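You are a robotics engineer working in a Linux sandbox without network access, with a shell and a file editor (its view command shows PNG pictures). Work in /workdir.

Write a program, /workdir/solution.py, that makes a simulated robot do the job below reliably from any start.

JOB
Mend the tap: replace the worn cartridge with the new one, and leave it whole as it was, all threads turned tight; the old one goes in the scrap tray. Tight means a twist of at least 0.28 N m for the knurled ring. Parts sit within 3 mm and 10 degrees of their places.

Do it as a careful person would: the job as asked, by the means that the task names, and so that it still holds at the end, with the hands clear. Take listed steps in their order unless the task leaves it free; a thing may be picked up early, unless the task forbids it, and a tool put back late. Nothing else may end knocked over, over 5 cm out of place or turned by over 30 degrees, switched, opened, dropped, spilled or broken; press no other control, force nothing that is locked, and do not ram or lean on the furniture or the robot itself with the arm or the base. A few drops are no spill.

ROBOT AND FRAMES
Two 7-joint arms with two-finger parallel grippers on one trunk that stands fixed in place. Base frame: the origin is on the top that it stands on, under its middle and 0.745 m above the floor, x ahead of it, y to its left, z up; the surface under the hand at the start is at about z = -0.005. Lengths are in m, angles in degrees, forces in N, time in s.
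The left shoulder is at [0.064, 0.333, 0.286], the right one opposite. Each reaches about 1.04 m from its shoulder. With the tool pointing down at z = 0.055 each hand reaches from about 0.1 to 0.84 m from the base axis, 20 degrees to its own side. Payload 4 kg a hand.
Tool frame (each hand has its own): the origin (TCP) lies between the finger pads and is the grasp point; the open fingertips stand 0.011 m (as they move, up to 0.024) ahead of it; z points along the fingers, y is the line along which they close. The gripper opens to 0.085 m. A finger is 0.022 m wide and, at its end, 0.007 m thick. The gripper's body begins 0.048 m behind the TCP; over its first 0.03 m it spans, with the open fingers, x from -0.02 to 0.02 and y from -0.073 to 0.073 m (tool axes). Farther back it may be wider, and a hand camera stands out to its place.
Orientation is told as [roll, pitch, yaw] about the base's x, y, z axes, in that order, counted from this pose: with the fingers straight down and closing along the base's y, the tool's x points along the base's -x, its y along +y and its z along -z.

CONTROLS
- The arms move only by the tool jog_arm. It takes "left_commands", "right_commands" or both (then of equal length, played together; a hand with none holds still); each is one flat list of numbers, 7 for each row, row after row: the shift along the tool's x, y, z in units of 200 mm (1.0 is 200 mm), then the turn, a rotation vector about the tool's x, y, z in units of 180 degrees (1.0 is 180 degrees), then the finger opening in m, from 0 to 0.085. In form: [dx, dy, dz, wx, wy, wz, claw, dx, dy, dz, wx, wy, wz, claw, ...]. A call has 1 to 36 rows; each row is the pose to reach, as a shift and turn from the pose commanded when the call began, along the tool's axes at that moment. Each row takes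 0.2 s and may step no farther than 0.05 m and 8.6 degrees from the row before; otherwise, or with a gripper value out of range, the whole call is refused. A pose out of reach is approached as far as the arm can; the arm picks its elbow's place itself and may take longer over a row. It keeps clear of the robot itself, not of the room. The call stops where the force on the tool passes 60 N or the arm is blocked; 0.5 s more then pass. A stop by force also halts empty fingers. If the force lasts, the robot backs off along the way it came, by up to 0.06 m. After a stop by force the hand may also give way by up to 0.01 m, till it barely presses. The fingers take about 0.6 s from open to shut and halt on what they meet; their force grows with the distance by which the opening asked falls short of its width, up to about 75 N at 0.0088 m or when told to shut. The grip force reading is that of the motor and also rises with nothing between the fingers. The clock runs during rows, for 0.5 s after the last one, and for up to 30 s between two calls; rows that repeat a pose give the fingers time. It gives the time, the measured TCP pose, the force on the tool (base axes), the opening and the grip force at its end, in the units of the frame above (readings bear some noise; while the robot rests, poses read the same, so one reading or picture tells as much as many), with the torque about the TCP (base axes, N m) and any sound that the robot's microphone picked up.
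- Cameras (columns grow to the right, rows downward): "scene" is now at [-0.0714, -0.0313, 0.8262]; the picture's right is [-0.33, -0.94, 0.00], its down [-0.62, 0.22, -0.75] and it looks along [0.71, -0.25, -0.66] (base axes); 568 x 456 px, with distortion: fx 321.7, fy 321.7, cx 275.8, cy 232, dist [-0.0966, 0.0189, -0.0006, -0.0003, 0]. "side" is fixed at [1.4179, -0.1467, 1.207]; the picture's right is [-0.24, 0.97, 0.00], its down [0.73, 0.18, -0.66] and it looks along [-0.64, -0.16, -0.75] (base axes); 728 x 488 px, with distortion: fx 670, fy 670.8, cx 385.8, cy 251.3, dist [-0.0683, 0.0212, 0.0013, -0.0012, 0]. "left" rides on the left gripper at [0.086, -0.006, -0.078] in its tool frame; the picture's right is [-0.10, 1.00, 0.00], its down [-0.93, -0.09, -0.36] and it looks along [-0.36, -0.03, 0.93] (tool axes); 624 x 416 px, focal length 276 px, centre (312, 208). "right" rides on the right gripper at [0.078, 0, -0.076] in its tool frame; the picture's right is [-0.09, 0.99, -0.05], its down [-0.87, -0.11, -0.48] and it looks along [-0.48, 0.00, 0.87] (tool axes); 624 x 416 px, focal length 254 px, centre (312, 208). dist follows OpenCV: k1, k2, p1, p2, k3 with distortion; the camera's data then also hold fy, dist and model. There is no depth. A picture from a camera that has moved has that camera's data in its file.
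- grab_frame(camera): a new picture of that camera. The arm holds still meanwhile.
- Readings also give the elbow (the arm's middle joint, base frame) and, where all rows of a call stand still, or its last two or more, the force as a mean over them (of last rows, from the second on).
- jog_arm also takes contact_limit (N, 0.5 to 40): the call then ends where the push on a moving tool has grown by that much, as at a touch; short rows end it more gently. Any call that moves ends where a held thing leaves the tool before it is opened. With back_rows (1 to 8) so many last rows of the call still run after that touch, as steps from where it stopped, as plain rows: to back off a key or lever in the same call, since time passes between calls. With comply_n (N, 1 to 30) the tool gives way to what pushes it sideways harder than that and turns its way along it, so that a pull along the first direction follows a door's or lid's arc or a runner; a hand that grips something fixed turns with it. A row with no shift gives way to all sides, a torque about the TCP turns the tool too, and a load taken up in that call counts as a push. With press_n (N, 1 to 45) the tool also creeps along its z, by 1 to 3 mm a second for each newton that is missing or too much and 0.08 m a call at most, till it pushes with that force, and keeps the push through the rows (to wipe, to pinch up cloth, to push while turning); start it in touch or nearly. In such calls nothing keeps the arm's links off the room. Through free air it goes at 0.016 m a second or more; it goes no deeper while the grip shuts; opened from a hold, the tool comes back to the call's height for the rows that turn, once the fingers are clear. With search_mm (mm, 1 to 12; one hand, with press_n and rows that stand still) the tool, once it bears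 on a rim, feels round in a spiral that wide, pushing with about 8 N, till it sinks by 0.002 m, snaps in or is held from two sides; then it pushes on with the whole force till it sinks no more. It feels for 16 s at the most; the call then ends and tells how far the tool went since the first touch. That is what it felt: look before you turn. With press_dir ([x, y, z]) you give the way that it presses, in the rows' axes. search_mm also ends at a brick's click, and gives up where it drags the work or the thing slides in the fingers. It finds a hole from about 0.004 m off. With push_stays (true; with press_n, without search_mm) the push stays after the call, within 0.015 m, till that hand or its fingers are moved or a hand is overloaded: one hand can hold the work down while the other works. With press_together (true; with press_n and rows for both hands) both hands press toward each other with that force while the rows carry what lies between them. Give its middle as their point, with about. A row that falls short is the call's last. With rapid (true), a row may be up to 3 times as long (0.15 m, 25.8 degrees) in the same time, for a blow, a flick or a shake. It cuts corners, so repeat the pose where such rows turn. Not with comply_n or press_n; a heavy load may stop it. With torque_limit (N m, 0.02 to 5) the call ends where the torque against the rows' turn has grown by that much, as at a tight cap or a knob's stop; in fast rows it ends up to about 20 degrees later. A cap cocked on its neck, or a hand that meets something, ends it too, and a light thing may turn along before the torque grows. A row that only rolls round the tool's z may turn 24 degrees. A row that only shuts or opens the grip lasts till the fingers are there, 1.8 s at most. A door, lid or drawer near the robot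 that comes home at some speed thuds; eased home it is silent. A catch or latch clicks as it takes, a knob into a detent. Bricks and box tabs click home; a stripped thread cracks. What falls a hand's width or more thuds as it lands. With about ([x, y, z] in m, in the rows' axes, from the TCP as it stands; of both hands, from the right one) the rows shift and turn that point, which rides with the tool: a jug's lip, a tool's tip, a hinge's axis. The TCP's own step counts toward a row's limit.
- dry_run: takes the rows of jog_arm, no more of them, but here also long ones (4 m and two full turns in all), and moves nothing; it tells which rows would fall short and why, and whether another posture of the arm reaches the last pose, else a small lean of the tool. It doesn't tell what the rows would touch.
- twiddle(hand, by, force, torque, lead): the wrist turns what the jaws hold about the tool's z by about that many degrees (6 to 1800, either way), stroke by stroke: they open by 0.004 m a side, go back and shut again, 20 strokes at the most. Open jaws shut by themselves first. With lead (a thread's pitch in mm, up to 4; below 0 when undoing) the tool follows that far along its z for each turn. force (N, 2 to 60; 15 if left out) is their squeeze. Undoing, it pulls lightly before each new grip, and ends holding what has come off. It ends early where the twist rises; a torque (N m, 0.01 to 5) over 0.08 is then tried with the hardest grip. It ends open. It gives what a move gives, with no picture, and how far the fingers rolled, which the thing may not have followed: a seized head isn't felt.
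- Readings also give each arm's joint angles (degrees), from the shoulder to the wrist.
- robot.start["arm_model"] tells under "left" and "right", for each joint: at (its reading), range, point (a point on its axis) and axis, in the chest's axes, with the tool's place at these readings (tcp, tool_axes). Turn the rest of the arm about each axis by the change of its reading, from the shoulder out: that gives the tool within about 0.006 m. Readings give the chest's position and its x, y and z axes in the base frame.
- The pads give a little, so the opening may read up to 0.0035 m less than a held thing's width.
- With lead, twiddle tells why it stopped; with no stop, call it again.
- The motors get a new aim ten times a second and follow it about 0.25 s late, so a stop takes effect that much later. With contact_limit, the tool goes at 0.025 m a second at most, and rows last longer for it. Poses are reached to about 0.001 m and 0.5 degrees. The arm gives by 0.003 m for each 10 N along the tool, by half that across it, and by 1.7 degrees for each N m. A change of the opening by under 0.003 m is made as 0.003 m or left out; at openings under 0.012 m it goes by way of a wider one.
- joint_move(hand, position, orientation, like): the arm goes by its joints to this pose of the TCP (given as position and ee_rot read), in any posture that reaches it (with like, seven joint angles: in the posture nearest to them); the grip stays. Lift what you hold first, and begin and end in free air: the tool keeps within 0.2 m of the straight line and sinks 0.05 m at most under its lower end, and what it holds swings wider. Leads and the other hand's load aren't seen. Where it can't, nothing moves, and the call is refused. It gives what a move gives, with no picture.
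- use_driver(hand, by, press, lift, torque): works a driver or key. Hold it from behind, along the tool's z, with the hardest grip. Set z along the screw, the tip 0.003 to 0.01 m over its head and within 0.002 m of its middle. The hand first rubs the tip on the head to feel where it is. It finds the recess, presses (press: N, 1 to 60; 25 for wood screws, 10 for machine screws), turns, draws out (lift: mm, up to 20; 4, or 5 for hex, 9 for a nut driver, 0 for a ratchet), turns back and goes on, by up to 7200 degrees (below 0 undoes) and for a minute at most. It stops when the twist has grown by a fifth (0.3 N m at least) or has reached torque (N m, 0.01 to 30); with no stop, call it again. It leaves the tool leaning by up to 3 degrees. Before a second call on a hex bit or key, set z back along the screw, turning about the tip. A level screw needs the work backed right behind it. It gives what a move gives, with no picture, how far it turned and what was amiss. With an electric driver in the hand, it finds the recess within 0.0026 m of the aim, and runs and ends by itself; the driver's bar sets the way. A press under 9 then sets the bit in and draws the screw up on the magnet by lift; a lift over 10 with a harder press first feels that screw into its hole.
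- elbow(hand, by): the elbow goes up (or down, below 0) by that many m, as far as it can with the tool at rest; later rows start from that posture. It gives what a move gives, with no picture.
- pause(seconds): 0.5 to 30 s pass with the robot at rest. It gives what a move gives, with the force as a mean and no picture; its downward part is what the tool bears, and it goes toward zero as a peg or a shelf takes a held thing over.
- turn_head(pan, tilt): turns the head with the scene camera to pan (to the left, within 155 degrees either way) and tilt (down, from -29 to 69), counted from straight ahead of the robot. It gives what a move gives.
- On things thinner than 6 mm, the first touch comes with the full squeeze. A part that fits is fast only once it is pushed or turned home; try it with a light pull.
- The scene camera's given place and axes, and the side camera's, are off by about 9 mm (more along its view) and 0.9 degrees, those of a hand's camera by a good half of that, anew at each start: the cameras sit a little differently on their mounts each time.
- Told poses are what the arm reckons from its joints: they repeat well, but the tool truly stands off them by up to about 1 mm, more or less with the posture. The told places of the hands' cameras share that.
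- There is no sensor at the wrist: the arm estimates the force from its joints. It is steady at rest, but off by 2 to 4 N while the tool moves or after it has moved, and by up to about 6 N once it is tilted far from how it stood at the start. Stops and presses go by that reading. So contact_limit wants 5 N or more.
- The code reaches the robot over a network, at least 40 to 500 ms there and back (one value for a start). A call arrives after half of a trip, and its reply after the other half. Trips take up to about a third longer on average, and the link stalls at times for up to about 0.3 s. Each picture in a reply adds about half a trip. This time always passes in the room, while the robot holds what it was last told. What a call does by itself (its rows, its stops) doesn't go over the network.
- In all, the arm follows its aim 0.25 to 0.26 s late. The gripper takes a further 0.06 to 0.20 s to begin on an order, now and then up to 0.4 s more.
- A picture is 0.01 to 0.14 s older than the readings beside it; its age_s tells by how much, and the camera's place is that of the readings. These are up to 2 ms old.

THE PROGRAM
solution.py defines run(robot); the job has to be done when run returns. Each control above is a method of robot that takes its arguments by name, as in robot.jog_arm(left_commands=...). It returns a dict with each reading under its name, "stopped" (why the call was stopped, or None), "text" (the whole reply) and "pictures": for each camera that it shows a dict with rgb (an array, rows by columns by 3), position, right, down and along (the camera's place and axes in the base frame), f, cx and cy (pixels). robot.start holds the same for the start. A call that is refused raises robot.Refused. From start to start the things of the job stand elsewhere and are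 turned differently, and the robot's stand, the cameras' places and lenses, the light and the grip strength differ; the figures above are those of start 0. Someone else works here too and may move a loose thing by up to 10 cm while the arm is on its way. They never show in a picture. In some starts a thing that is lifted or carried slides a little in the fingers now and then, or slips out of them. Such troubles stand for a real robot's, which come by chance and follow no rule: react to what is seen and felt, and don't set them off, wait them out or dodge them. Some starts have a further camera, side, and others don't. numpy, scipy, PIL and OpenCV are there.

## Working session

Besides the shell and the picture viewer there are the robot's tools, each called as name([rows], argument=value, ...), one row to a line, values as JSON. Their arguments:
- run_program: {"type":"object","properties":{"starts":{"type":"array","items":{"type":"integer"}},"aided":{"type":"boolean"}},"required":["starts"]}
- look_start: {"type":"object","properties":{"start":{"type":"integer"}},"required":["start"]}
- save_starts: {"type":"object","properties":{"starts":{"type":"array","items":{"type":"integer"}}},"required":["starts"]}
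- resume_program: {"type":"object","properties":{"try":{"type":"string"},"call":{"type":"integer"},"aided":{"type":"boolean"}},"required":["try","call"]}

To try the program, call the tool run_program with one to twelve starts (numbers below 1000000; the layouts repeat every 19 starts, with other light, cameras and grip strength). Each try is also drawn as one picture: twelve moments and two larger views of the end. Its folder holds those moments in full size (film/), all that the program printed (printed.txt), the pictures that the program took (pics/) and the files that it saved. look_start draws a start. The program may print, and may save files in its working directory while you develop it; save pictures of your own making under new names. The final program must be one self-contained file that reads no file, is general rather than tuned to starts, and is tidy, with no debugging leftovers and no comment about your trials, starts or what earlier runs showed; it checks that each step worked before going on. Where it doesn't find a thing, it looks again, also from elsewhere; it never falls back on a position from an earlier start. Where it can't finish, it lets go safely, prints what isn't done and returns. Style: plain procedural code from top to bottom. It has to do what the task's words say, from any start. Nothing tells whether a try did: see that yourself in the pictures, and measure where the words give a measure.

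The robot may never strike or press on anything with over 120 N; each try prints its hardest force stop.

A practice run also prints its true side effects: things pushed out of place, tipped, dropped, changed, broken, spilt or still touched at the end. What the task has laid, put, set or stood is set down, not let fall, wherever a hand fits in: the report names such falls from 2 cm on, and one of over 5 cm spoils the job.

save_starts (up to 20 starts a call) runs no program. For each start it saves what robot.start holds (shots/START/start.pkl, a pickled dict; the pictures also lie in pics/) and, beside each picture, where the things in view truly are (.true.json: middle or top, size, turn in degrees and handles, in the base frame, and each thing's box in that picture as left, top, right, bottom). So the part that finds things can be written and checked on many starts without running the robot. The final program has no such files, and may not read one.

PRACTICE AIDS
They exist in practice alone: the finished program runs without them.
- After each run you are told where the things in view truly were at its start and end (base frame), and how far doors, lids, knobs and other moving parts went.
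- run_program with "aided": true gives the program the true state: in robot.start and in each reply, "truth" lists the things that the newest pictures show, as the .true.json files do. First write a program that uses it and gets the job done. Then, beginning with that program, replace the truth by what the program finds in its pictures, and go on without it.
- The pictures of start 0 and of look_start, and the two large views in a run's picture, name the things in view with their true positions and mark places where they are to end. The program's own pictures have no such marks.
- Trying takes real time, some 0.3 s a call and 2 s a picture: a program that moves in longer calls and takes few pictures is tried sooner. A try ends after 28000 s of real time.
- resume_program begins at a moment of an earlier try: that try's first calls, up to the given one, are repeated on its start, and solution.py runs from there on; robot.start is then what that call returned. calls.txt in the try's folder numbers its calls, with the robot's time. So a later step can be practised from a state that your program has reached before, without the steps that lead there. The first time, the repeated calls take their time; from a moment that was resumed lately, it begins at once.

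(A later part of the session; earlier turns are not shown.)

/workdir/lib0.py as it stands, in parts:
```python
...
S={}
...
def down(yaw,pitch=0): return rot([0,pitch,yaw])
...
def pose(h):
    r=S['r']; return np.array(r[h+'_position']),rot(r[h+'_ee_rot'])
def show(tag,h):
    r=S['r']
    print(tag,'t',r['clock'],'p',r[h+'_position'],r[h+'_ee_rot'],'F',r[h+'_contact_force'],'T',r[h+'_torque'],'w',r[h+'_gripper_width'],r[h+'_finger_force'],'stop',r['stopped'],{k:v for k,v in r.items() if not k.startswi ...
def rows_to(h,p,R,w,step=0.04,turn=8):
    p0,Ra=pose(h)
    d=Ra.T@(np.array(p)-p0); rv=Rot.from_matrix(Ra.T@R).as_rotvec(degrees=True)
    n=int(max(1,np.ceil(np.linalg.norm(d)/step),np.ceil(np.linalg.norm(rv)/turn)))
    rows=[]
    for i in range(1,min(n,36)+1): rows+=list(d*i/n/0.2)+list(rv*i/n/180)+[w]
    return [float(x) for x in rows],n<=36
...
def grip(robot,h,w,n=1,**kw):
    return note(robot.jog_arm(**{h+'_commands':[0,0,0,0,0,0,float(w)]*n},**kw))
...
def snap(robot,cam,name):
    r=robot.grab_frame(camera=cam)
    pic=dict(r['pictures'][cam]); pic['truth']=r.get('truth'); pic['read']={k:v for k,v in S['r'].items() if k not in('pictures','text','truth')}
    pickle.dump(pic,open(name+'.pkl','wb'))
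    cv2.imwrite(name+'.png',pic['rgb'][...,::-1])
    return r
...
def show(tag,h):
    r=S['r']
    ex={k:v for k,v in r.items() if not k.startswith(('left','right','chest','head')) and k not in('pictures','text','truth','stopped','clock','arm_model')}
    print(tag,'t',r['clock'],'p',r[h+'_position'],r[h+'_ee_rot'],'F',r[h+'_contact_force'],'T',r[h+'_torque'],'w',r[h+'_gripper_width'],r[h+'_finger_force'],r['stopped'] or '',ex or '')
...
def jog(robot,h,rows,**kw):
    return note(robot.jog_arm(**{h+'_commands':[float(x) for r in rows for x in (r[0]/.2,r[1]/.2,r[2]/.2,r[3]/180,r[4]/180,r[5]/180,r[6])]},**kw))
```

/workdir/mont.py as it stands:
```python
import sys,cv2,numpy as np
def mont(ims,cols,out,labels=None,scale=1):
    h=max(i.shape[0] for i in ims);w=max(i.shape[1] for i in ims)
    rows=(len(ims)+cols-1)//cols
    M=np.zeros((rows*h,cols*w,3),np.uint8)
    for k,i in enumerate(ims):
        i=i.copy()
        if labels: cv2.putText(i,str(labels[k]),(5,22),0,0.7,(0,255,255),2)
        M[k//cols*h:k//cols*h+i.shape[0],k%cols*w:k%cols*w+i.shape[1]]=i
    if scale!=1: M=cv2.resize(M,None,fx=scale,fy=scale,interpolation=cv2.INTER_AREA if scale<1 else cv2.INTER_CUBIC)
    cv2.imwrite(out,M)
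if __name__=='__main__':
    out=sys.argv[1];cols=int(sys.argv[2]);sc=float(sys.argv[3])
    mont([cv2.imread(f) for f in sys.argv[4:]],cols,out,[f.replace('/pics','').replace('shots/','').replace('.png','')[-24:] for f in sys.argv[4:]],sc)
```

View /workdir/tmp/a.png

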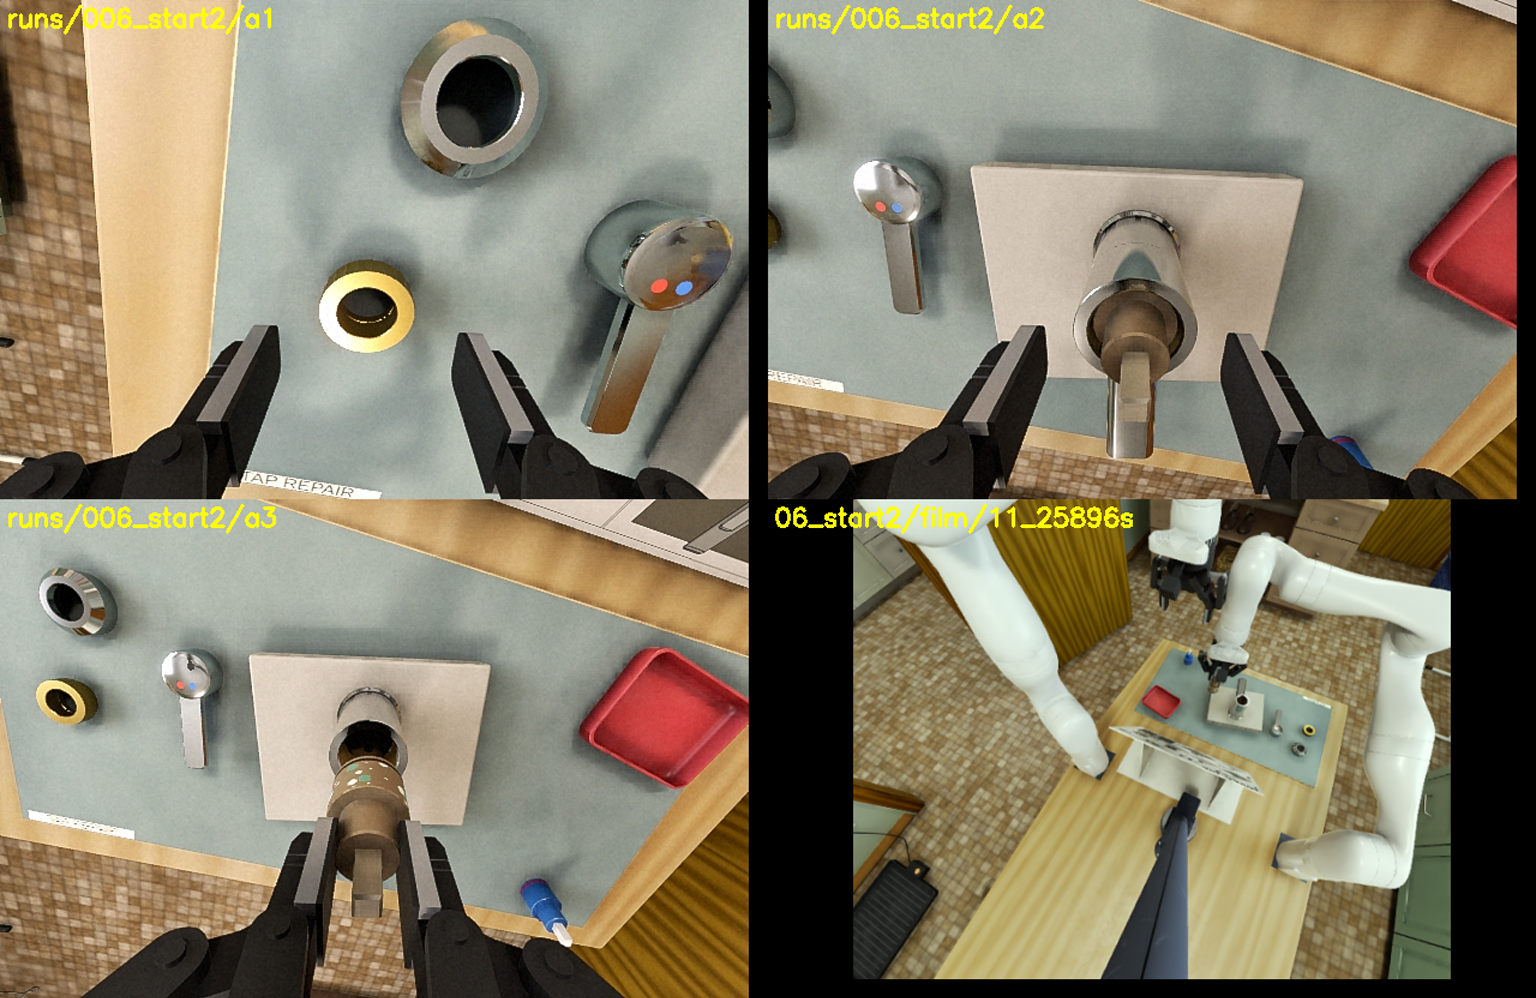

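```bash
cd /workdir && cat >> lib0.py <<'E'
import time
T0=time.time()
def note(r):
    S['n']=S.get('n',0)+1
    if S['n']>400 or time.time()-T0>1500: raise RuntimeError('budget')
    S['r']=r; return r
def move(robot,h,p,R,w,step=0.04,turn=8,**kw):
    for _ in range(3):
        rows,done=rows_to(h,p,R,w,step,turn)
        r=note(robot.jog_arm(**{h+'_commands':rows},**kw))
        if done or r['stopped']: break
    if not kw and np.linalg.norm(pose(h)[0]-p)>0.02:
        print(r['text']); raise RuntimeError('short')
    return r
E
cat > e1.py <<'E'
def run(robot):
    note(robot.pause(seconds=0.5)); 
    h='right'; N=['worn','mixer']
    c=np.array([0.4175,-0.0232,0]); R=down(13)
    move(robot,'left',[0.35,0.5,0.45],down(30),0.085)
    move(robot,'left',[0.05,0.68,0.45],down(90),0.085); print(S['r']['left_joint angles'],S['r']['left_elbow'])
    move(robot,h,[0.356,0.231,0.2],R,0.0)
    move(robot,h,[0.356,0.231,0.085],R,0.0)
    move(robot,h,[0.356,0.231,0.06],R,0.0,step=0.002,contact_limit=6); show('set',h,N)
    grip(robot,h,0.05); show('open',h,N)
    move(robot,h,[0.356,0.231,0.12],R,0.05)
    snap(robot,h,'a4')
    move(robot,h,[0.356,0.231,0.2],R,0.085)
    move(robot,h,[c[0]+0.05,c[1]+0.012,0.2],R,0.085)
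    move(robot,h,[c[0]+0.05,c[1]+0.012,0.135],R,0.085)
    snap(robot,h,'a5')
    move(robot,h,[c[0],c[1],0.135],R,0.085)
    snap(robot,h,'a6')
    move(robot,h,[c[0],c[1],0.12],R,0.06)
    grip(robot,h,0.0); show('grip',h,['mixer'])
    for k in range(6):
        jog(robot,h,[[0,0,0,0,0,0.7,0]]); show('twist',h,['mixer'])
    for k in range(5):
        jog(robot,h,[[0,0,0,0,0,-1,0]]); show('twist',h,['mixer'])
    for k in range(6):
        jog(robot,h,[[0,0,-0.003,0,0,0,0]]); show('pull',h,['mixer'])
E
cat lib0.py e1.py > solution.py
```

```text
(no output)
```

resume_program(try="runs/006_start2", call=134, aided=true)

```text
start 2: the program ran to its end; ended at 227 s after 34 calls; force stops 0; side effects: mixer is still touched; picture: runs/007_start2/film.png
truly, at the start (base frame, m): new cartridge middle [0.576, 0.22, 0.039], turned 103.0 degrees; chrome dome middle [0.423, -0.022, 0.123], turned 100.0 degrees; tap lever middle [0.453, -0.017, 0.148], turned 100.0 degrees; scrap tray top [0.356, 0.231, 0.009], turned 79.0 degrees; mixer tap middle [0.456, -0.016, 0.059], turned 100.0 degrees; tap leaflet middle [0.154, 0.057, 0.121], turned 91.0 degrees; tap repair board middle [0.455, -0.016, 0.002], turned 90.0 degrees; scrap tray middle [0.356, 0.231, 0.016], turned 79.0 degrees
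truly, at the end (base frame, m): new cartridge middle [0.576, 0.22, 0.039], turned 103.0 degrees; knurled ring middle [0.476, -0.274, 0.013], turned -136.0 degrees; chrome dome middle [0.394, -0.261, 0.015], turned 100.0 degrees; tap lever middle [0.454, -0.167, 0.019], turned 100.0 degrees; worn cartridge middle [0.357, 0.231, 0.043], turned 104.0 degrees; scrap tray top [0.357, 0.232, 0.009], turned 79.0 degrees; mixer tap middle [0.449, -0.015, 0.078], turned 104.0 degrees; tap repair board middle [0.455, -0.016, 0.002], turned 90.0 degrees; tap leaflet middle [0.154, 0.057, 0.121], turned 91.0 degrees; scrap tray middle [0.357, 0.232, 0.016], turned 79.0 degrees
2 p [0.4175 -0.0228 0.1198] [0.0 0.3 12.5] F [0.9 -4.4 2.1] T [1.02 0.4 0.14] w 0.0452 63.7   [('mixe' [0.45 -0.016 0.059] 103.0 0)]
twist t 213.1 p [0.4178 -0.0231 0.1195] [0.0 0.3 11.7] F [-0.8 -4.1 3.7] T [1.79 0.13 0.7] w 0.0452 63.7   [('mixe' [0.451 -0.016 0.059] 102.0 0)]
twist t 213.9 p [0.4173 -0.0225 0.1193] [0.0 0.3 10.9] F [1.5 2.0 1.7] T [-1.51 -0.12 -0.18] w 0.0452 64.5   [('mixe' [0.45 -0.016 0.059] 101.0 0)]
twist t 214.8 p [0.4173 -0.0231 0.119] [-0.2 0.3 10.5] F [1.4 2.7 -0.3] T [-0.47 -0.47 0.36] w 0.0452 63.8   [('mixe' [0.45 -0.017 0.059] 101.0 0)]
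twist t 215.9 p [0.4169 -0.0235 0.1189] [-0.3 0.1 9.6] F [0.0 1.8 -0.8] T [-1.05 -0.56 0.21] w 0.0452 63.3   [('mixe' [0.45 -0.018 0.059] 100.0 0)]
twist t 216.8 p [0.417 -0.0231 0.1188] [-0.3 0.3 8.7] F [-1.9 -4.0 1.0] T [1.83 -0.07 0.77] w 0.0452 64.0   [('mixe' [0.45 -0.018 0.059] 99.0 0)]
twist t 217.7 p [0.4169 -0.0233 0.1187] [-0.3 0.1 9.8] F [0.1 1.7 -0.3] T [-1.12 0.08 0.24] w 0.0452 63.2   [('mixe' [0.45 -0.018 0.059] 100.0 0)]
twist t 218.6 p [0.4173 -0.0232 0.1187] [-0.2 0.4 10.5] F [1.6 2.2 -1.1] T [-1.75 0.03 -0.34] w 0.0452 63.9   [('mixe' [0.45 -0.017 0.059] 101.0 0)]
twist t 219.5 p [0.4174 -0.0236 0.1186] [-0.2 0.3 11.5] F [-0.8 2.3 0.2] T [-0.52 -0.66 0.34] w 0.0452 63.7   [('mixe' [0.45 -0.017 0.059] 102.0 0)]
twist t 220.3 p [0.4176 -0.0227 0.1185] [-0.3 0.2 12.7] F [2.0 2.4 -3.6] T [0.08 -0.06 0.45] w 0.0452 63.9   [('mixe' [0.45 -0.015 0.059] 103.0 0)]
twist t 221.2 p [0.4172 -0.0225 0.1185] [-0.3 0.2 13.7] F [2.7 -2.3 -0.9] T [0.3 0.68 -0.04] w 0.0452 63.4   [('mixe' [0.45 -0.015 0.059] 104.0 0)]
pull t 222.1 p [0.4173 -0.0232 0.1186] [-0.3 0.3 13.9] F [1.0 -3.4 -5.2] T [0.74 0.2 -0.02] w 0.0452 63.5   [('mixe' [0.45 -0.015 0.059] 104.0 0)]
pull t 223.0 p [0.4168 -0.0234 0.1191] [-0.2 0.7 13.8] F [2.7 -0.5 -13.2] T [-0.08 0.45 0.25] w 0.0452 63.2   [('mixe' [0.449 -0.016 0.06] 104.0 0)]
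pull t 223.9 p [0.4172 -0.0234 0.1215] [0.2 1.3 13.6] F [-0.6 0.2 -17.2] T [-0.09 0.45 0.07] w 0.0452 63.8   [('mixe' [0.448 -0.016 0.062] 104.0 1)]
pull t 224.8 p [0.4173 -0.0233 0.1241] [0.2 1.3 13.7] F [-0.1 0.0 -22.9] T [-0.1 0.45 -0.01] w 0.0452 63.9   [('mixe' [0.449 -0.015 0.064] 104.0 1)]
pull t 225.6 p [0.4175 -0.0226 0.1352] [0.0 0.7 13.6] F [1.5 2.3 -21.4] T [-0.18 0.5 0.11] w 0.0452 64.2   [('mixe' [0.45 -0.015 0.076] 104.0 1)]
pull t 227.3 p [0.417 -0.0232 0.1374] [-0.2 0.5 13.7] F [0.8 -0.3 -21.9] T [-0.02 0.79 0.07] w 0.0452 63.6   [('mixe' [0.449 -0.015 0.078] 104.0 0)]
```

```bash
cd /workdir; head -4 runs/007_start2/printed.txt | cut -c1-250; python3 -c "
import cv2
from mont import mont
mont([cv2.imread('runs/007_start2/a%d.png'%i)[s:s+240,190:430] for i,s in ((4,100),(5,60),(6,140))],3,'tmp/a.png',None,2)"
```

```text
[24.7, -25.7, 80.1, 76.2, 26.6, 106.5, 152.1] [-0.096, 0.4129, 0.668]
set t 197.1 p [0.3549 0.2311 0.0717] [0.0 0.2 13.1] F [1.2 -0.2 0.3] T [0.0 0.12 0.15] w 0.0224 63.3 stopped in row 11 (right hand): the force on the tool changed by as much as was asked; the  [('mixe' [0.45 -0.016 0.059] 103.0 0)]
open t 198.3 p [0.3555 0.2312 0.0719] [0.0 0.3 13.1] F [1.0 0.0 -0.1] T [-0.01 0.09 0.14] w 0.0501 0.0   [('mixe' [0.45 -0.016 0.059] 103.0 0)]
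grip t 211.3 p [0.4176 -0.0236 0.1199] [0.1 0.1 12.9] F [-0.3 -3.6 2.1] T [1.77 0.11 0.71] w 0.0452 64.4   [('mixe' [0.45 -0.016 0.059] 103.0 0)]
```

View /workdir/tmp/a.png

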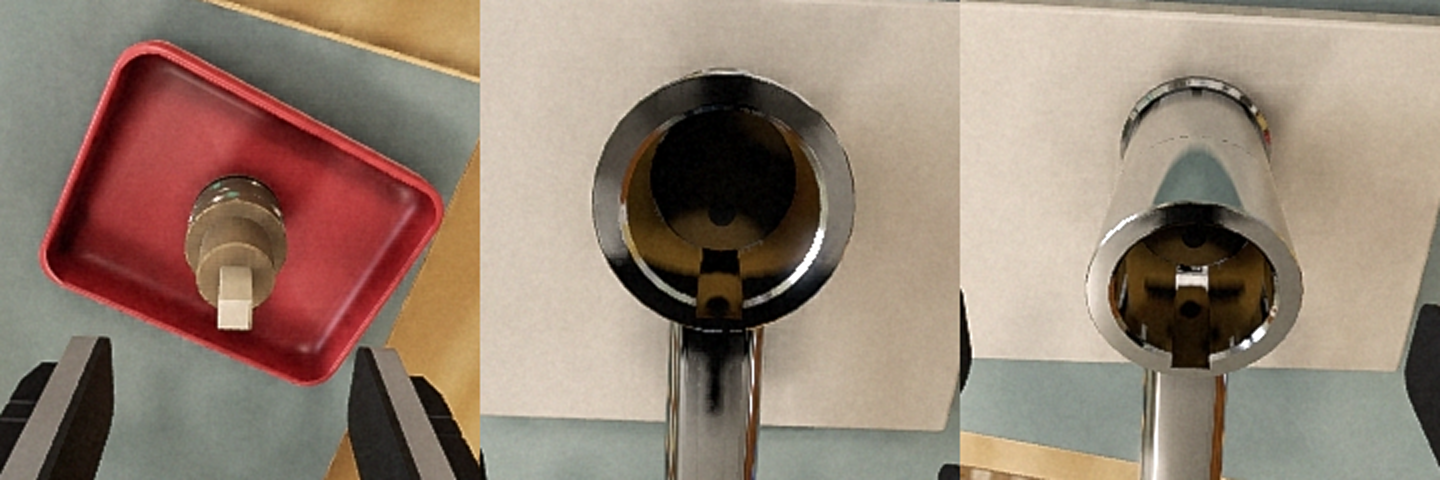

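```bash
cd /workdir && grep grab runs/007_start2/calls.txt | tail -1; cat > e1.py <<'E'
def fine(robot,h,p,R,w):
    move(robot,h,p,R,w)
    for k in range(3):
        e=pose(h)[0]-p; a=Rot.from_matrix(pose(h)[1]@R.T).as_rotvec(degrees=True)
        print('   err',np.round(e*1000,1),np.round(a,1))
        if np.abs(e).max()<0.00035 and np.abs(a).max()<0.25: break
        move(robot,h,p,R,w)
def run(robot):
    note(robot.pause(seconds=0.5)); 
    h='left'; N=['new','mixer']
    c=np.array([0.4175,-0.0232,0]); R=down(13)
    move(robot,'right',[c[0],c[1],0.2],R,0.06)
    move(robot,'right',[0.477,-0.2736,0.2],R,0.06)
    move(robot,h,[0.35,0.5,0.45],down(30),0.06)
    q=np.array([0.575,0.2198])
    move(robot,h,[q[0],q[1],0.15],R,0.06)
    fine(robot,h,[q[0],q[1],0.0685],R,0.06)
    grip(robot,h,0.0); show('grip',h,N)
    move(robot,h,[q[0],q[1],0.2],R,0.0)
    move(robot,h,[c[0],c[1],0.2],R,0.0)
    fine(robot,h,[c[0]+0.001,c[1],0.182],down(17),0.0); show('above',h,N)
    snap(robot,h,'a0')
    for k in range(16):
        r=jog(robot,h,[[0,0,0.003,0,0,0,0]]); show('in',h,N)
        if r['left_contact_force'][2]>28: break
    r=jog(robot,h,[[0,0,0,0,0,0,0]]*8,press_n=30); show('press',h,N)
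    grip(robot,h,0.06); show('open',h,N)
    move(robot,h,[c[0],c[1],0.2],R,0.06)
    move(robot,h,[0.45,0.3,0.3],R,0.06)
    h='right'; N=['ring','mixer']
    fine(robot,h,[0.4765,-0.274,0.0345],R,0.06)
    grip(robot,h,0.0); show('grip',h,N)
    move(robot,h,[0.477,-0.2736,0.2],R,0.0)
    move(robot,h,[c[0],c[1],0.2],R,0.0); show('above',h,['ring','new'])
    snap(robot,h,'a1')
E
cat lib0.py e1.py > solution.py
```

```text
149 208.1 s grab_frame
```

resume_program(try="runs/007_start2", call=148, aided=true)

```text
start 2: the program crashed; ended at 230 s after 12 calls; force stops 0; side effects: mixer cartridge is still touched; picture: runs/008_start2/film.png
truly, at the start (base frame, m): new cartridge middle [0.576, 0.22, 0.039], turned 103.0 degrees; chrome dome middle [0.423, -0.022, 0.123], turned 100.0 degrees; tap lever middle [0.453, -0.017, 0.148], turned 100.0 degrees; scrap tray top [0.356, 0.231, 0.009], turned 79.0 degrees; mixer tap middle [0.456, -0.016, 0.059], turned 100.0 degrees; tap leaflet middle [0.154, 0.057, 0.121], turned 91.0 degrees; tap repair board middle [0.455, -0.016, 0.002], turned 90.0 degrees; scrap tray middle [0.356, 0.231, 0.016], turned 79.0 degrees
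truly, at the end (base frame, m): new cartridge middle [0.455, 0.034, 0.171], turned 103.0 degrees; knurled ring middle [0.476, -0.274, 0.013], turned -136.0 degrees; chrome dome middle [0.394, -0.261, 0.015], turned 100.0 degrees; tap lever middle [0.454, -0.167, 0.019], turned 100.0 degrees; worn cartridge middle [0.357, 0.231, 0.043], turned 104.0 degrees; scrap tray top [0.357, 0.232, 0.009], turned 79.0 degrees; mixer tap middle [0.45, -0.016, 0.059], turned 103.0 degrees; tap repair board middle [0.455, -0.016, 0.002], turned 90.0 degrees; scrap tray middle [0.357, 0.232, 0.016], turned 79.0 degrees; tap leaflet middle [0.154, 0.057, 0.121], turned 91.0 degrees
   err [-1.  -0.6 -0.6] [-0.1  0.2 -0.3]
   err [0.3 0.  0. ] [ 0.3 -0.   0.2]
   err [0.4 0.  0.1] [ 0.3 -0.1  0.2]
grip t 225.7 p [0.5754 0.2198 0.0685] [-0.3 0.2 12.7] F [0.0 1.5 1.1] T [-0.26 -0.07 -0.06] w 0.0224 63.5   [('new ' [0.576 0.22 0.039] 103.0 0) ('mixe' [0.45 -0.016 0.059] 103.0 0)]
clock: 229.7
left_position: [0.4543, 0.0339, 0.2001]
left_ee_rot: [-0.5, -0.3, 12.9]
left_contact_force: [-1.1, 1.3, -1.4]
left_torque: [-0.17, -0.12, -0.16]
left_gripper_width: 0.0224
left_finger_force: 63.5
left_joint angles: [175.1, -59.6, 90.9, 88.5, 59.9, 89.4, 83.7]
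left_elbow: [0.419, 0.3489, 0.504]
left hand out of reach, approached as far as the arm can: row 7 (row 7: joint 1 at its end (1 is at the shoulder); short by 0.031 m and 0.0 degrees)
right_position: [0.4774, -0.2732, 0.2006]
right_ee_rot: [-0.4, -0.1, 13.3]
right_contact_force: [0.0, -0.3, 0.4]
right_torque: [0.02, 0.01, 0.06]
right_gripper_width: 0.0601
right_finger_force: 0.0
right_joint angles: [-35.7, 64.3, -100.7, 99.0, 63.1, 95.8, 126.2]
right_elbow: [0.358, -0.5601, 0.4741]
left joints allow a turn about the tool's z of: [90.0, -260.0]
chest position: [-0.0, -0.0001, 0.286]
chest axes: [[1.0, 0.0, 0.0], [0.0, 1.0, 0.0], [0.0, 0.0, 1.0]]
head pan, tilt: [26.5, 66.5]
Traceback (most recent call last):
  File "solution.py", line 87, in run
    move(robot,h,[c[0],c[1],0.2],R,0.0)
    ~~~~^^^^^^^^^^^^^^^^^^^^^^^^^^^^^^^
  File "solution.py", line 66, in move
    print(r['text']); raise RuntimeError('short')
                      ^^^^^^^^^^^^^^^^^^^^^^^^^^^
RuntimeError: short
```

```bash
cd /workdir; sed -e "s/('mixe'//" runs/008_start2/printed.txt | head -14 | cut -c1-220
```

```text
   err [-1.  -0.6 -0.6] [-0.1  0.2 -0.3]
   err [0.3 0.  0. ] [ 0.3 -0.   0.2]
   err [0.4 0.  0.1] [ 0.3 -0.1  0.2]
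grip t 225.7 p [0.5754 0.2198 0.0685] [-0.3 0.2 12.7] F [0.0 1.5 1.1] T [-0.26 -0.07 -0.06] w 0.0224 63.5   [('new ' [0.576 0.22 0.039] 103.0 0)  [0.45 -0.016 0.059] 103.0 0)]
clock: 229.7
left_position: [0.4543, 0.0339, 0.2001]
left_ee_rot: [-0.5, -0.3, 12.9]
left_contact_force: [-1.1, 1.3, -1.4]
left_torque: [-0.17, -0.12, -0.16]
left_gripper_width: 0.0224
left_finger_force: 63.5
left_joint angles: [175.1, -59.6, 90.9, 88.5, 59.9, 89.4, 83.7]
left_elbow: [0.419, 0.3489, 0.504]
left hand out of reach, approached as far as the arm can: row 7 (row 7: joint 1 at its end (1 is at the shoulder); short by 0.031 m and 0.0 degrees)
```

```bash
cd /workdir && cat > e1.py <<'E'
def fine(robot,h,p,R,w):
    move(robot,h,p,R,w)
    for k in range(2):
        e=pose(h)[0]-p; a=Rot.from_matrix(pose(h)[1]@R.T).as_rotvec(degrees=True)
        if np.abs(e).max()<0.00035 and np.abs(a).max()<0.25: break
        move(robot,h,p,R,w)
def run(robot):
    note(robot.pause(seconds=0.5)); 
    h='left'; N=['new','mixer']
    c=np.array([0.4175,-0.0232,0]); R=down(13)
    note(robot.joint_move(hand=h,position=[0.47,0.06,0.22],orientation=[0,0,13],like=[33,30,0,80,0,70,134])); show('jm',h); print(S['r']['left_joint angles'])
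    move(robot,h,[c[0],c[1],0.2],R,0.0)
    fine(robot,h,[c[0]+0.001,c[1],0.182],down(17),0.0); show('above',h,N)
    for k in range(19):
        r=jog(robot,h,[[0,0,0.003,0,0,0,0]]); show('in',h,N)
        if r['left_contact_force'][2]>28: break
    r=jog(robot,h,[[0,0,0,0,0,0,0]]*8,press_n=30); show('press',h,N)
    grip(robot,h,0.06); show('open',h,N)
    move(robot,h,[c[0],c[1],0.2],R,0.06)
    move(robot,h,[0.45,0.3,0.3],down(30),0.06)
    h='right'; N=['ring','mixer']
    note(robot.elbow(hand=h,by=0.3)); show('elb',h); print(S['r']['right_joint angles'])
    R=down(-90)
    fine(robot,h,[0.4765,-0.274,0.1],R,0.06)
    fine(robot,h,[0.4765,-0.274,0.0345],R,0.06)
    grip(robot,h,0.0); show('grip',h,N)
    grip(robot,h,0.05)
    R=down(-179)
    fine(robot,h,[0.4765,-0.274,0.0345],R,0.05)
    grip(robot,h,0.0); show('grip',h,N)
    move(robot,h,[0.477,-0.2736,0.2],R,0.0)
    move(robot,h,[c[0],c[1],0.2],R,0.0); show('above',h,['ring','new']); print(S['r']['right_joint angles'])
    snap(robot,h,'a1')
E
cat lib0.py e1.py > solution.py
```

```text
(no output)
```

resume_program(try="runs/008_start2", call=160, aided=true)

```text
start 2: the program crashed; ended at 231 s after 2 calls; force stops 0; side effects: mixer cartridge is still touched; picture: runs/009_start2/film.png
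truly, at the start (base frame, m): new cartridge middle [0.576, 0.22, 0.039], turned 103.0 degrees; chrome dome middle [0.423, -0.022, 0.123], turned 100.0 degrees; tap lever middle [0.453, -0.017, 0.148], turned 100.0 degrees; scrap tray top [0.356, 0.231, 0.009], turned 79.0 degrees; mixer tap middle [0.456, -0.016, 0.059], turned 100.0 degrees; tap leaflet middle [0.154, 0.057, 0.121], turned 91.0 degrees; tap repair board middle [0.455, -0.016, 0.002], turned 90.0 degrees; scrap tray middle [0.356, 0.231, 0.016], turned 79.0 degrees
truly, at the end (base frame, m): new cartridge middle [0.455, 0.034, 0.171], turned 103.0 degrees; knurled ring middle [0.476, -0.274, 0.013], turned -136.0 degrees; chrome dome middle [0.394, -0.261, 0.015], turned 100.0 degrees; tap lever middle [0.454, -0.167, 0.019], turned 100.0 degrees; worn cartridge middle [0.357, 0.231, 0.043], turned 104.0 degrees; scrap tray top [0.357, 0.232, 0.009], turned 79.0 degrees; mixer tap middle [0.45, -0.016, 0.059], turned 103.0 degrees; tap repair board middle [0.455, -0.016, 0.002], turned 90.0 degrees; scrap tray middle [0.357, 0.232, 0.016], turned 79.0 degrees; tap leaflet middle [0.154, 0.057, 0.121], turned 91.0 degrees
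Traceback (most recent call last):
  File "solution.py", line 78, in run
    note(robot.joint_move(hand=h,position=[0.47,0.06,0.22],orientation=[0,0,13],like=[33,30,0,80,0,70,134])); show('jm',h); print(S['r']['left_joint angles'])
         ~~~~~~~~~~~~~~~~^^^^^^^^^^^^^^^^^^^^^^^^^^^^^^^^^^^^^^^^^^^^^^^^^^^^^^^^^^^^^^^^^^^^^^^^^^^^^^^^^^
Refused: it found no way there; nothing moved
```

```bash
cd /workdir; sed -e "s/('mixe'//; s/('new '//; s/ w 0.0224 6[0-9.]* *//" runs/009_start2/printed.txt | head -16 | cut -c1-220
```

```text
Traceback (most recent call last):
  File "solution.py", line 78, in run
    note(robot.joint_move(hand=h,position=[0.47,0.06,0.22],orientation=[0,0,13],like=[33,30,0,80,0,70,134])); show('jm',h); print(S['r']['left_joint angles'])
         ~~~~~~~~~~~~~~~~^^^^^^^^^^^^^^^^^^^^^^^^^^^^^^^^^^^^^^^^^^^^^^^^^^^^^^^^^^^^^^^^^^^^^^^^^^^^^^^^^^
Refused: it found no way there; nothing moved
```

```bash
cd /workdir && mkdir -p src && cat > src/motion.py <<'E'
from types import SimpleNamespace

import cv2
import numpy as np
from scipy import ndimage
from scipy.optimize import least_squares
from scipy.spatial.transform import Rotation

FINGERS_DOWN = np.diag([-1.0, 1.0, -1.0])
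WRIST_TO_TCP = 0.31
WRIST_REACH = (0.28, 0.705)     # comfortable distance of the wrist from the shoulder
SHUT = 0.0


class Trouble(Exception):
    """A step could not be done."""


# ---------------------------------------------------------------- moving

def heading(degrees):
    return np.array([np.cos(np.radians(degrees)), np.sin(np.radians(degrees))])


def bearing(vector):
    return np.degrees(np.arctan2(vector[1], vector[0]))


def wrap(angle, period=360.0):
    return (angle + period / 2) % period - period / 2


def at(xy, z):
    return np.array([xy[0], xy[1], z])


def turn(vector):
    return Rotation.from_rotvec(vector, degrees=True).as_matrix()


def ask(job, control, **arguments):
    """Use a control of the robot and keep its readings."""
    job.reply = getattr(job.robot, control)(**arguments)
    job.heard += str(job.reply.get("heard") or "")
    return job.reply


def position(job):
    return np.array(job.reply[job.hand + "_position"])


def axes(job):
    angles = job.reply[job.hand + "_ee_rot"]
    return Rotation.from_euler("xyz", angles, degrees=True).as_matrix() @ FINGERS_DOWN


def force(job):
    return np.array(job.reply[job.hand + "_contact_force"])


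def width(job):
    return job.reply[job.hand + "_gripper_width"]


def tool_axes(yaw, lean=(0.0, 0.0, 0.0)):
    """The fingers down, turned by yaw and then leant by a level rotation vector."""
    return turn(lean) @ turn([0, 0, yaw]) @ FINGERS_DOWN


def yaw_and_lean(job):
    now = axes(job)
    normal = np.cross([0, 0, -1.0], now[:, 2])
    size = np.linalg.norm(normal)
    lean = normal / max(size, 1e-9) * np.degrees(np.arctan2(size, -now[2, 2]))
    return bearing(-(turn(-lean) @ now)[:, 0]), lean


def shoulder(job, hand=None):
    points = job.arm_model[hand or job.hand]["point"]
    return np.array(job.reply["chest position"]) + at(points[0], points[1][2])


def outward(job, place):
    return bearing(np.asarray(place)[:2] - shoulder(job)[:2])


def wrist_angle(job, place, yaw):
    """Where in its travel (0 to 360 degrees) the wrist stands with the tool at this yaw."""
    return (yaw - outward(job, place)) % 360


def lean_to_reach(job, place):
    """The least lean of the tool that brings a place within comfortable reach."""
    axis = at(heading(outward(job, place) - 90), 0)
    for angle in sorted(np.arange(-30, 55, 0.5), key=abs):
        wrist = place - WRIST_TO_TCP * tool_axes(0, axis * angle)[:, 2]
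        if WRIST_REACH[0] <= np.linalg.norm(wrist - shoulder(job)) <= WRIST_REACH[1]:
            return axis * angle
    raise Trouble("a place is out of reach")


def tip_length(opening):
    """How far the fingertips stand ahead of the TCP; they swing on links as they shut."""
    return np.sqrt(0.05715 ** 2 - (opening / 2 - 0.0049) ** 2) - 0.0325


def jog(job, rows, **options):
    """Play rows of (shift, turn) along the tool's axes, in m and degrees."""
    numbers = []
    for shift, rotation in rows:
        numbers += [*(np.array(shift) / 0.2), *(np.array(rotation) / 180), job.opening]
    options[job.hand + "_commands"] = [float(n) for n in numbers]
    return ask(job, "jog_arm", **options)


def stand(job, count=1, **options):
    return jog(job, [([0, 0, 0], [0, 0, 0])] * count, **options)


def grip(job, opening):
    job.opening = min(opening, 0.085)
    stand(job)
    return width(job)


def shift(job, way, step, **options):
    """Shift the tool by a way in the base's axes."""
    count = int(np.clip(np.ceil(np.linalg.norm(way) / step), 1, 36))
    way = axes(job).T @ way
    return jog(job, [(way * (i + 1) / count, [0, 0, 0]) for i in range(count)], **options)


def move(job, place, yaw=None, lean=None, step=0.03):
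    """Go straight to a pose, turning the way that keeps the wrist off its stops."""
    start, start_axes = position(job), axes(job)
    start_yaw, start_lean = yaw_and_lean(job)
    yaw = start_yaw if yaw is None else yaw
    lean = lean_to_reach(job, place) if lean is None else np.array(lean, float)
    start_yaw = outward(job, start) + wrist_angle(job, start, start_yaw)
    yaw = outward(job, place) + wrist_angle(job, place, yaw)
    angle = abs(yaw - start_yaw) + np.linalg.norm(lean - start_lean)
    count = int(max(1, np.ceil(np.linalg.norm(place - start) / step), np.ceil(angle / 8.2)))
    shares = np.arange(1, count + 1) / count
    poses = [(start + (place - start) * s,
              tool_axes(start_yaw + (yaw - start_yaw) * s, start_lean + (lean - start_lean) * s)) for s in shares]
    for first in range(0, count, 34):
        rows = [(start_axes.T @ (p - start), Rotation.from_matrix(start_axes.T @ r).as_rotvec(degrees=True))
                for p, r in poses[first:first + 34]]
        if jog(job, rows)["stopped"]:
            raise Trouble("the arm was stopped: " + job.reply["stopped"])
        start, start_axes = poses[first:first + 34][-1]
    if np.linalg.norm(position(job) - place) > 0.01:
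        raise Trouble("the arm fell short of a pose")


def move_exactly(job, place, yaw, lean=(0, 0, 0)):
    for _ in range(3):
        move(job, place, yaw, lean)
        askew = Rotation.from_matrix(axes(job).T @ tool_axes(yaw, lean)).magnitude()
        if np.linalg.norm(position(job) - place) < 0.0005 and np.degrees(askew) < 0.4:
            return


def take_work_posture(job, place):
    """Bring the hand to a place high up, with the elbow up and the wrist in the middle of its travel."""
    if position(job)[2] < 0.40:
        move(job, at(position(job), 0.42))
    move(job, at(place, 0.42), outward(job, place) + 180)
    ask(job, "elbow", hand=job.hand, by=0.3)


E
cat > src/debug.py <<'E'

# ---- development only
import time, pickle, json, sys
_T0=time.time(); _D={'n':0,'pics':0}
class _Spy:
    def __init__(s,robot,limit=700,secs=2400):
        s._r=robot; s.start=robot.start; s.Refused=robot.Refused; s._limit=limit; s._secs=secs; s._log=open('log.txt','w'); s.truth=robot.start.get('truth'); s.last=robot.start
    def __getattr__(s,name):
        f=getattr(s._r,name)
        def g(**kw):
            if _D['n']-_D.get('n0',0)>s._limit or time.time()-_T0>s._secs: raise SystemExit('budget')
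            r=f(**kw)
            if name!='dry_run': _D['n']+=1
            if r.get('truth'): s.truth=r['truth']
            fr=sys._getframe(1); names=[]
            while fr and len(names)<6:
                if fr.f_code.co_name not in('ask','jog','stand','<module>','run','_run_code','<listcomp>'): names.append(fr.f_code.co_name)
                fr=fr.f_back
            who='<'.join(names[:3])
            if name=='grab_frame':
                cam=kw['camera']; pic=dict(r['pictures'][cam]); pic['truth']=r.get('truth'); pic['read']={k:v for k,v in s.last.items() if k not in('pictures','text','truth')}; pic['cam']=cam; pic['who']=who
                pickle.dump(pic,open('p%03d.pkl'%_D['n'],'wb')); line='%d pic %s %s'%(_D['n'],cam,who)
            elif name=='dry_run': line='dry '+r['text'][:200]
            else:
                s.last=r
                h=kw.get('hand') or ('left' if 'left_commands' in kw else 'right')
                ex={k:v for k,v in r.items() if not k.startswith(('left_','right_','chest','head','stopped')) and 'joints allow' not in k and k not in('pictures','text','truth','clock','arm_model')}
                line=' '.join(map(str,[_D['n'],who,'t',r['clock'],[round(1000*x,1) for x in r[h+'_position']],r[h+'_ee_rot'],'F',r[h+'_contact_force'],'T',r[h+'_torque'],'w',round(1000*r[h+'_gripper_width'],1),(r['stopped'] or '')[:75],ex or ''])).replace(', ',' ')
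                line+=' |q '+' '.join('%.0f'%x for x in r[h+'_joint angles'])
                if r.get('truth'): line+=' |'+' '.join('%s:%s/%.0f/%s'%(t['name'].split()[1 if t['name'].startswith('tap') else 0][:4],','.join('%.0f'%(1000*x) for x in t['centre']),t['yaw'],t['tilt']) for t in r['truth'] if 'centre' in t and 'leaf' not in t['name'] and 'board' not in t['name'])
            s._log.write(line+'\n'); s._log.flush()
            return r
        return g
def log(job,*a):
    job.robot._log.write('## '+' '.join(map(str,a))+'\n'); job.robot._log.flush()
def true(job,name):
    for t in job.robot.truth or []:
        if name in t['name']: return t
E
cat > e1.py <<'E'
def run(robot):
    robot=_Spy(robot); _D['n']=_D['n0']=148
    am={'left':{'point':[[0.06,0.33,0],[0,0,0]]},'right':{'point':[[0.06,-0.33,0],[0,0,0]]}}
    job=SimpleNamespace(robot=robot,hand='right',opening=0.04,heard='',arm_model=am)
    ask(job,'pause',seconds=0.5)
    c=np.array([0.4175,-0.0232]); Y=193
    move(job,at(c,0.2),-60)
    ask(job,'elbow',hand='right',by=0.3)
    q=np.array([0.575,0.2198])
    L=lean_to_reach(job,at(q,0.13))
    tz=tool_axes(0,L)[:,2]; y=outward(job,q)+180
    g=at(q,0.052)-0.016*tz
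    move(job,g+[0,0,0.12],y); move(job,g+[0,0,0.06],y,L); move_exactly(job,g,y,L); grip(job,0)
    d=np.array([-0.1,-0.06,0])
    move(job,g+[0,0,0.03],y,L); move(job,g+d+[0,0,0.03],y,L);  move(job,g+d+[0,0,0.006],y,L)
    shift(job,[0,0,-0.015],0.002,contact_limit=6); grip(job,0.04); move(job,g+d+[0,0,0.06],y,L)
    robot.grab_frame(camera='right')
    t=true(job,'new'); a=t['yaw']-90; q=np.array(t['centre'][:2])-0.0012*heading(a)
    job.opening=0.03
    move(job,at(q,0.11),a+90); move_exactly(job,at(q,0.083),a+90); robot.grab_frame(camera='right'); grip(job,0); grip(job,0.03)
    move_exactly(job,at(q,0.083),a+180); robot.grab_frame(camera='right'); grip(job,0)
    move(job,at(q,0.21)); move(job,at(c,0.21),Y+4)
    move_exactly(job,at(c+[0.001,0],0.196),Y+4); robot.grab_frame(camera='right')
    for k in range(19):
        shift(job,[0,0,-0.003],0.003)
        if force(job)[2]>28: break
    stand(job,8,press_n=30)
    grip(job,0.06)
    move(job,at(c,0.2))
    q=np.array([0.4765,-0.274])
    move(job,at(q,0.2),Y-90); move(job,at(q,0.06)); move_exactly(job,at(q,0.0345),Y-90); grip(job,0); grip(job,0.05)
    move_exactly(job,at(q,0.0345),Y); grip(job,0)
    move(job,at(q,0.19)); move(job,at(c,0.19),outward(job,c)+320); robot.grab_frame(camera='right'); stand(job)
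E
cat src/motion.py src/debug.py e1.py > solution.py
cat > lg.sh <<'E'
#!/bin/bash
# lg.sh run from to things
d=$(ls -d runs/$1*); python3 - "$d" "$2" "$3" "$4" <<'P'
import sys,re
d,a,b,th=sys.argv[1:5]; n=0
for l in open(d+'/log.txt'):
    l=l.rstrip()
    if l[0].isdigit(): n=int(l.split()[0])
    if not int(a)<=n<=int(b): continue
    p=l.split(' |'); o=p[0]
    o=re.sub(r'stopped in row (\d+) \(\w+ hand\): the ',r'STOP\1 ',o).replace('on the tool changed by as much as','')
    if 'q' in th.split(',') and len(p)>1: o+=' '+p[1]
    if len(p)>2: o+=' '+' '.join(x for x in p[2].split() if x.split(':')[0] in th.split(','))
    print(o)
P
E
chmod +x lg.sh
```

```text
(no output)
```

resume_program(try="runs/008_start2", call=148, aided=true)

```text
start 2: the program crashed; ended at 274 s after 53 calls; force stops 0; side effects: none; picture: runs/010_start2/film.png
truly, at the start (base frame, m): new cartridge middle [0.576, 0.22, 0.039], turned 103.0 degrees; chrome dome middle [0.423, -0.022, 0.123], turned 100.0 degrees; tap lever middle [0.453, -0.017, 0.148], turned 100.0 degrees; scrap tray top [0.356, 0.231, 0.009], turned 79.0 degrees; mixer tap middle [0.456, -0.016, 0.059], turned 100.0 degrees; tap leaflet middle [0.154, 0.057, 0.121], turned 91.0 degrees; tap repair board middle [0.455, -0.016, 0.002], turned 90.0 degrees; scrap tray middle [0.356, 0.231, 0.016], turned 79.0 degrees
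truly, at the end (base frame, m): new cartridge middle [0.42, -0.023, 0.113], turned 107.0 degrees; knurled ring middle [0.476, -0.274, 0.013], turned -136.0 degrees; chrome dome middle [0.394, -0.261, 0.015], turned 100.0 degrees; tap lever middle [0.454, -0.167, 0.019], turned 100.0 degrees; worn cartridge middle [0.357, 0.231, 0.043], turned 104.0 degrees; scrap tray top [0.357, 0.232, 0.009], turned 79.0 degrees; mixer tap middle [0.45, -0.016, 0.059], turned 103.0 degrees; tap repair board middle [0.455, -0.016, 0.002], turned 90.0 degrees; tap leaflet middle [0.154, 0.057, 0.121], turned 91.0 degrees; scrap tray middle [0.357, 0.232, 0.016], turned 79.0 degrees
Traceback (most recent call last):
  File "solution.py", line 238, in run
    move(job,at(c,0.2))
    ~~~~^^^^^^^^^^^^^^^
  File "solution.py", line 153, in move
    raise Trouble("the arm fell short of a pose")
<run_path>.Trouble: the arm fell short of a pose
```

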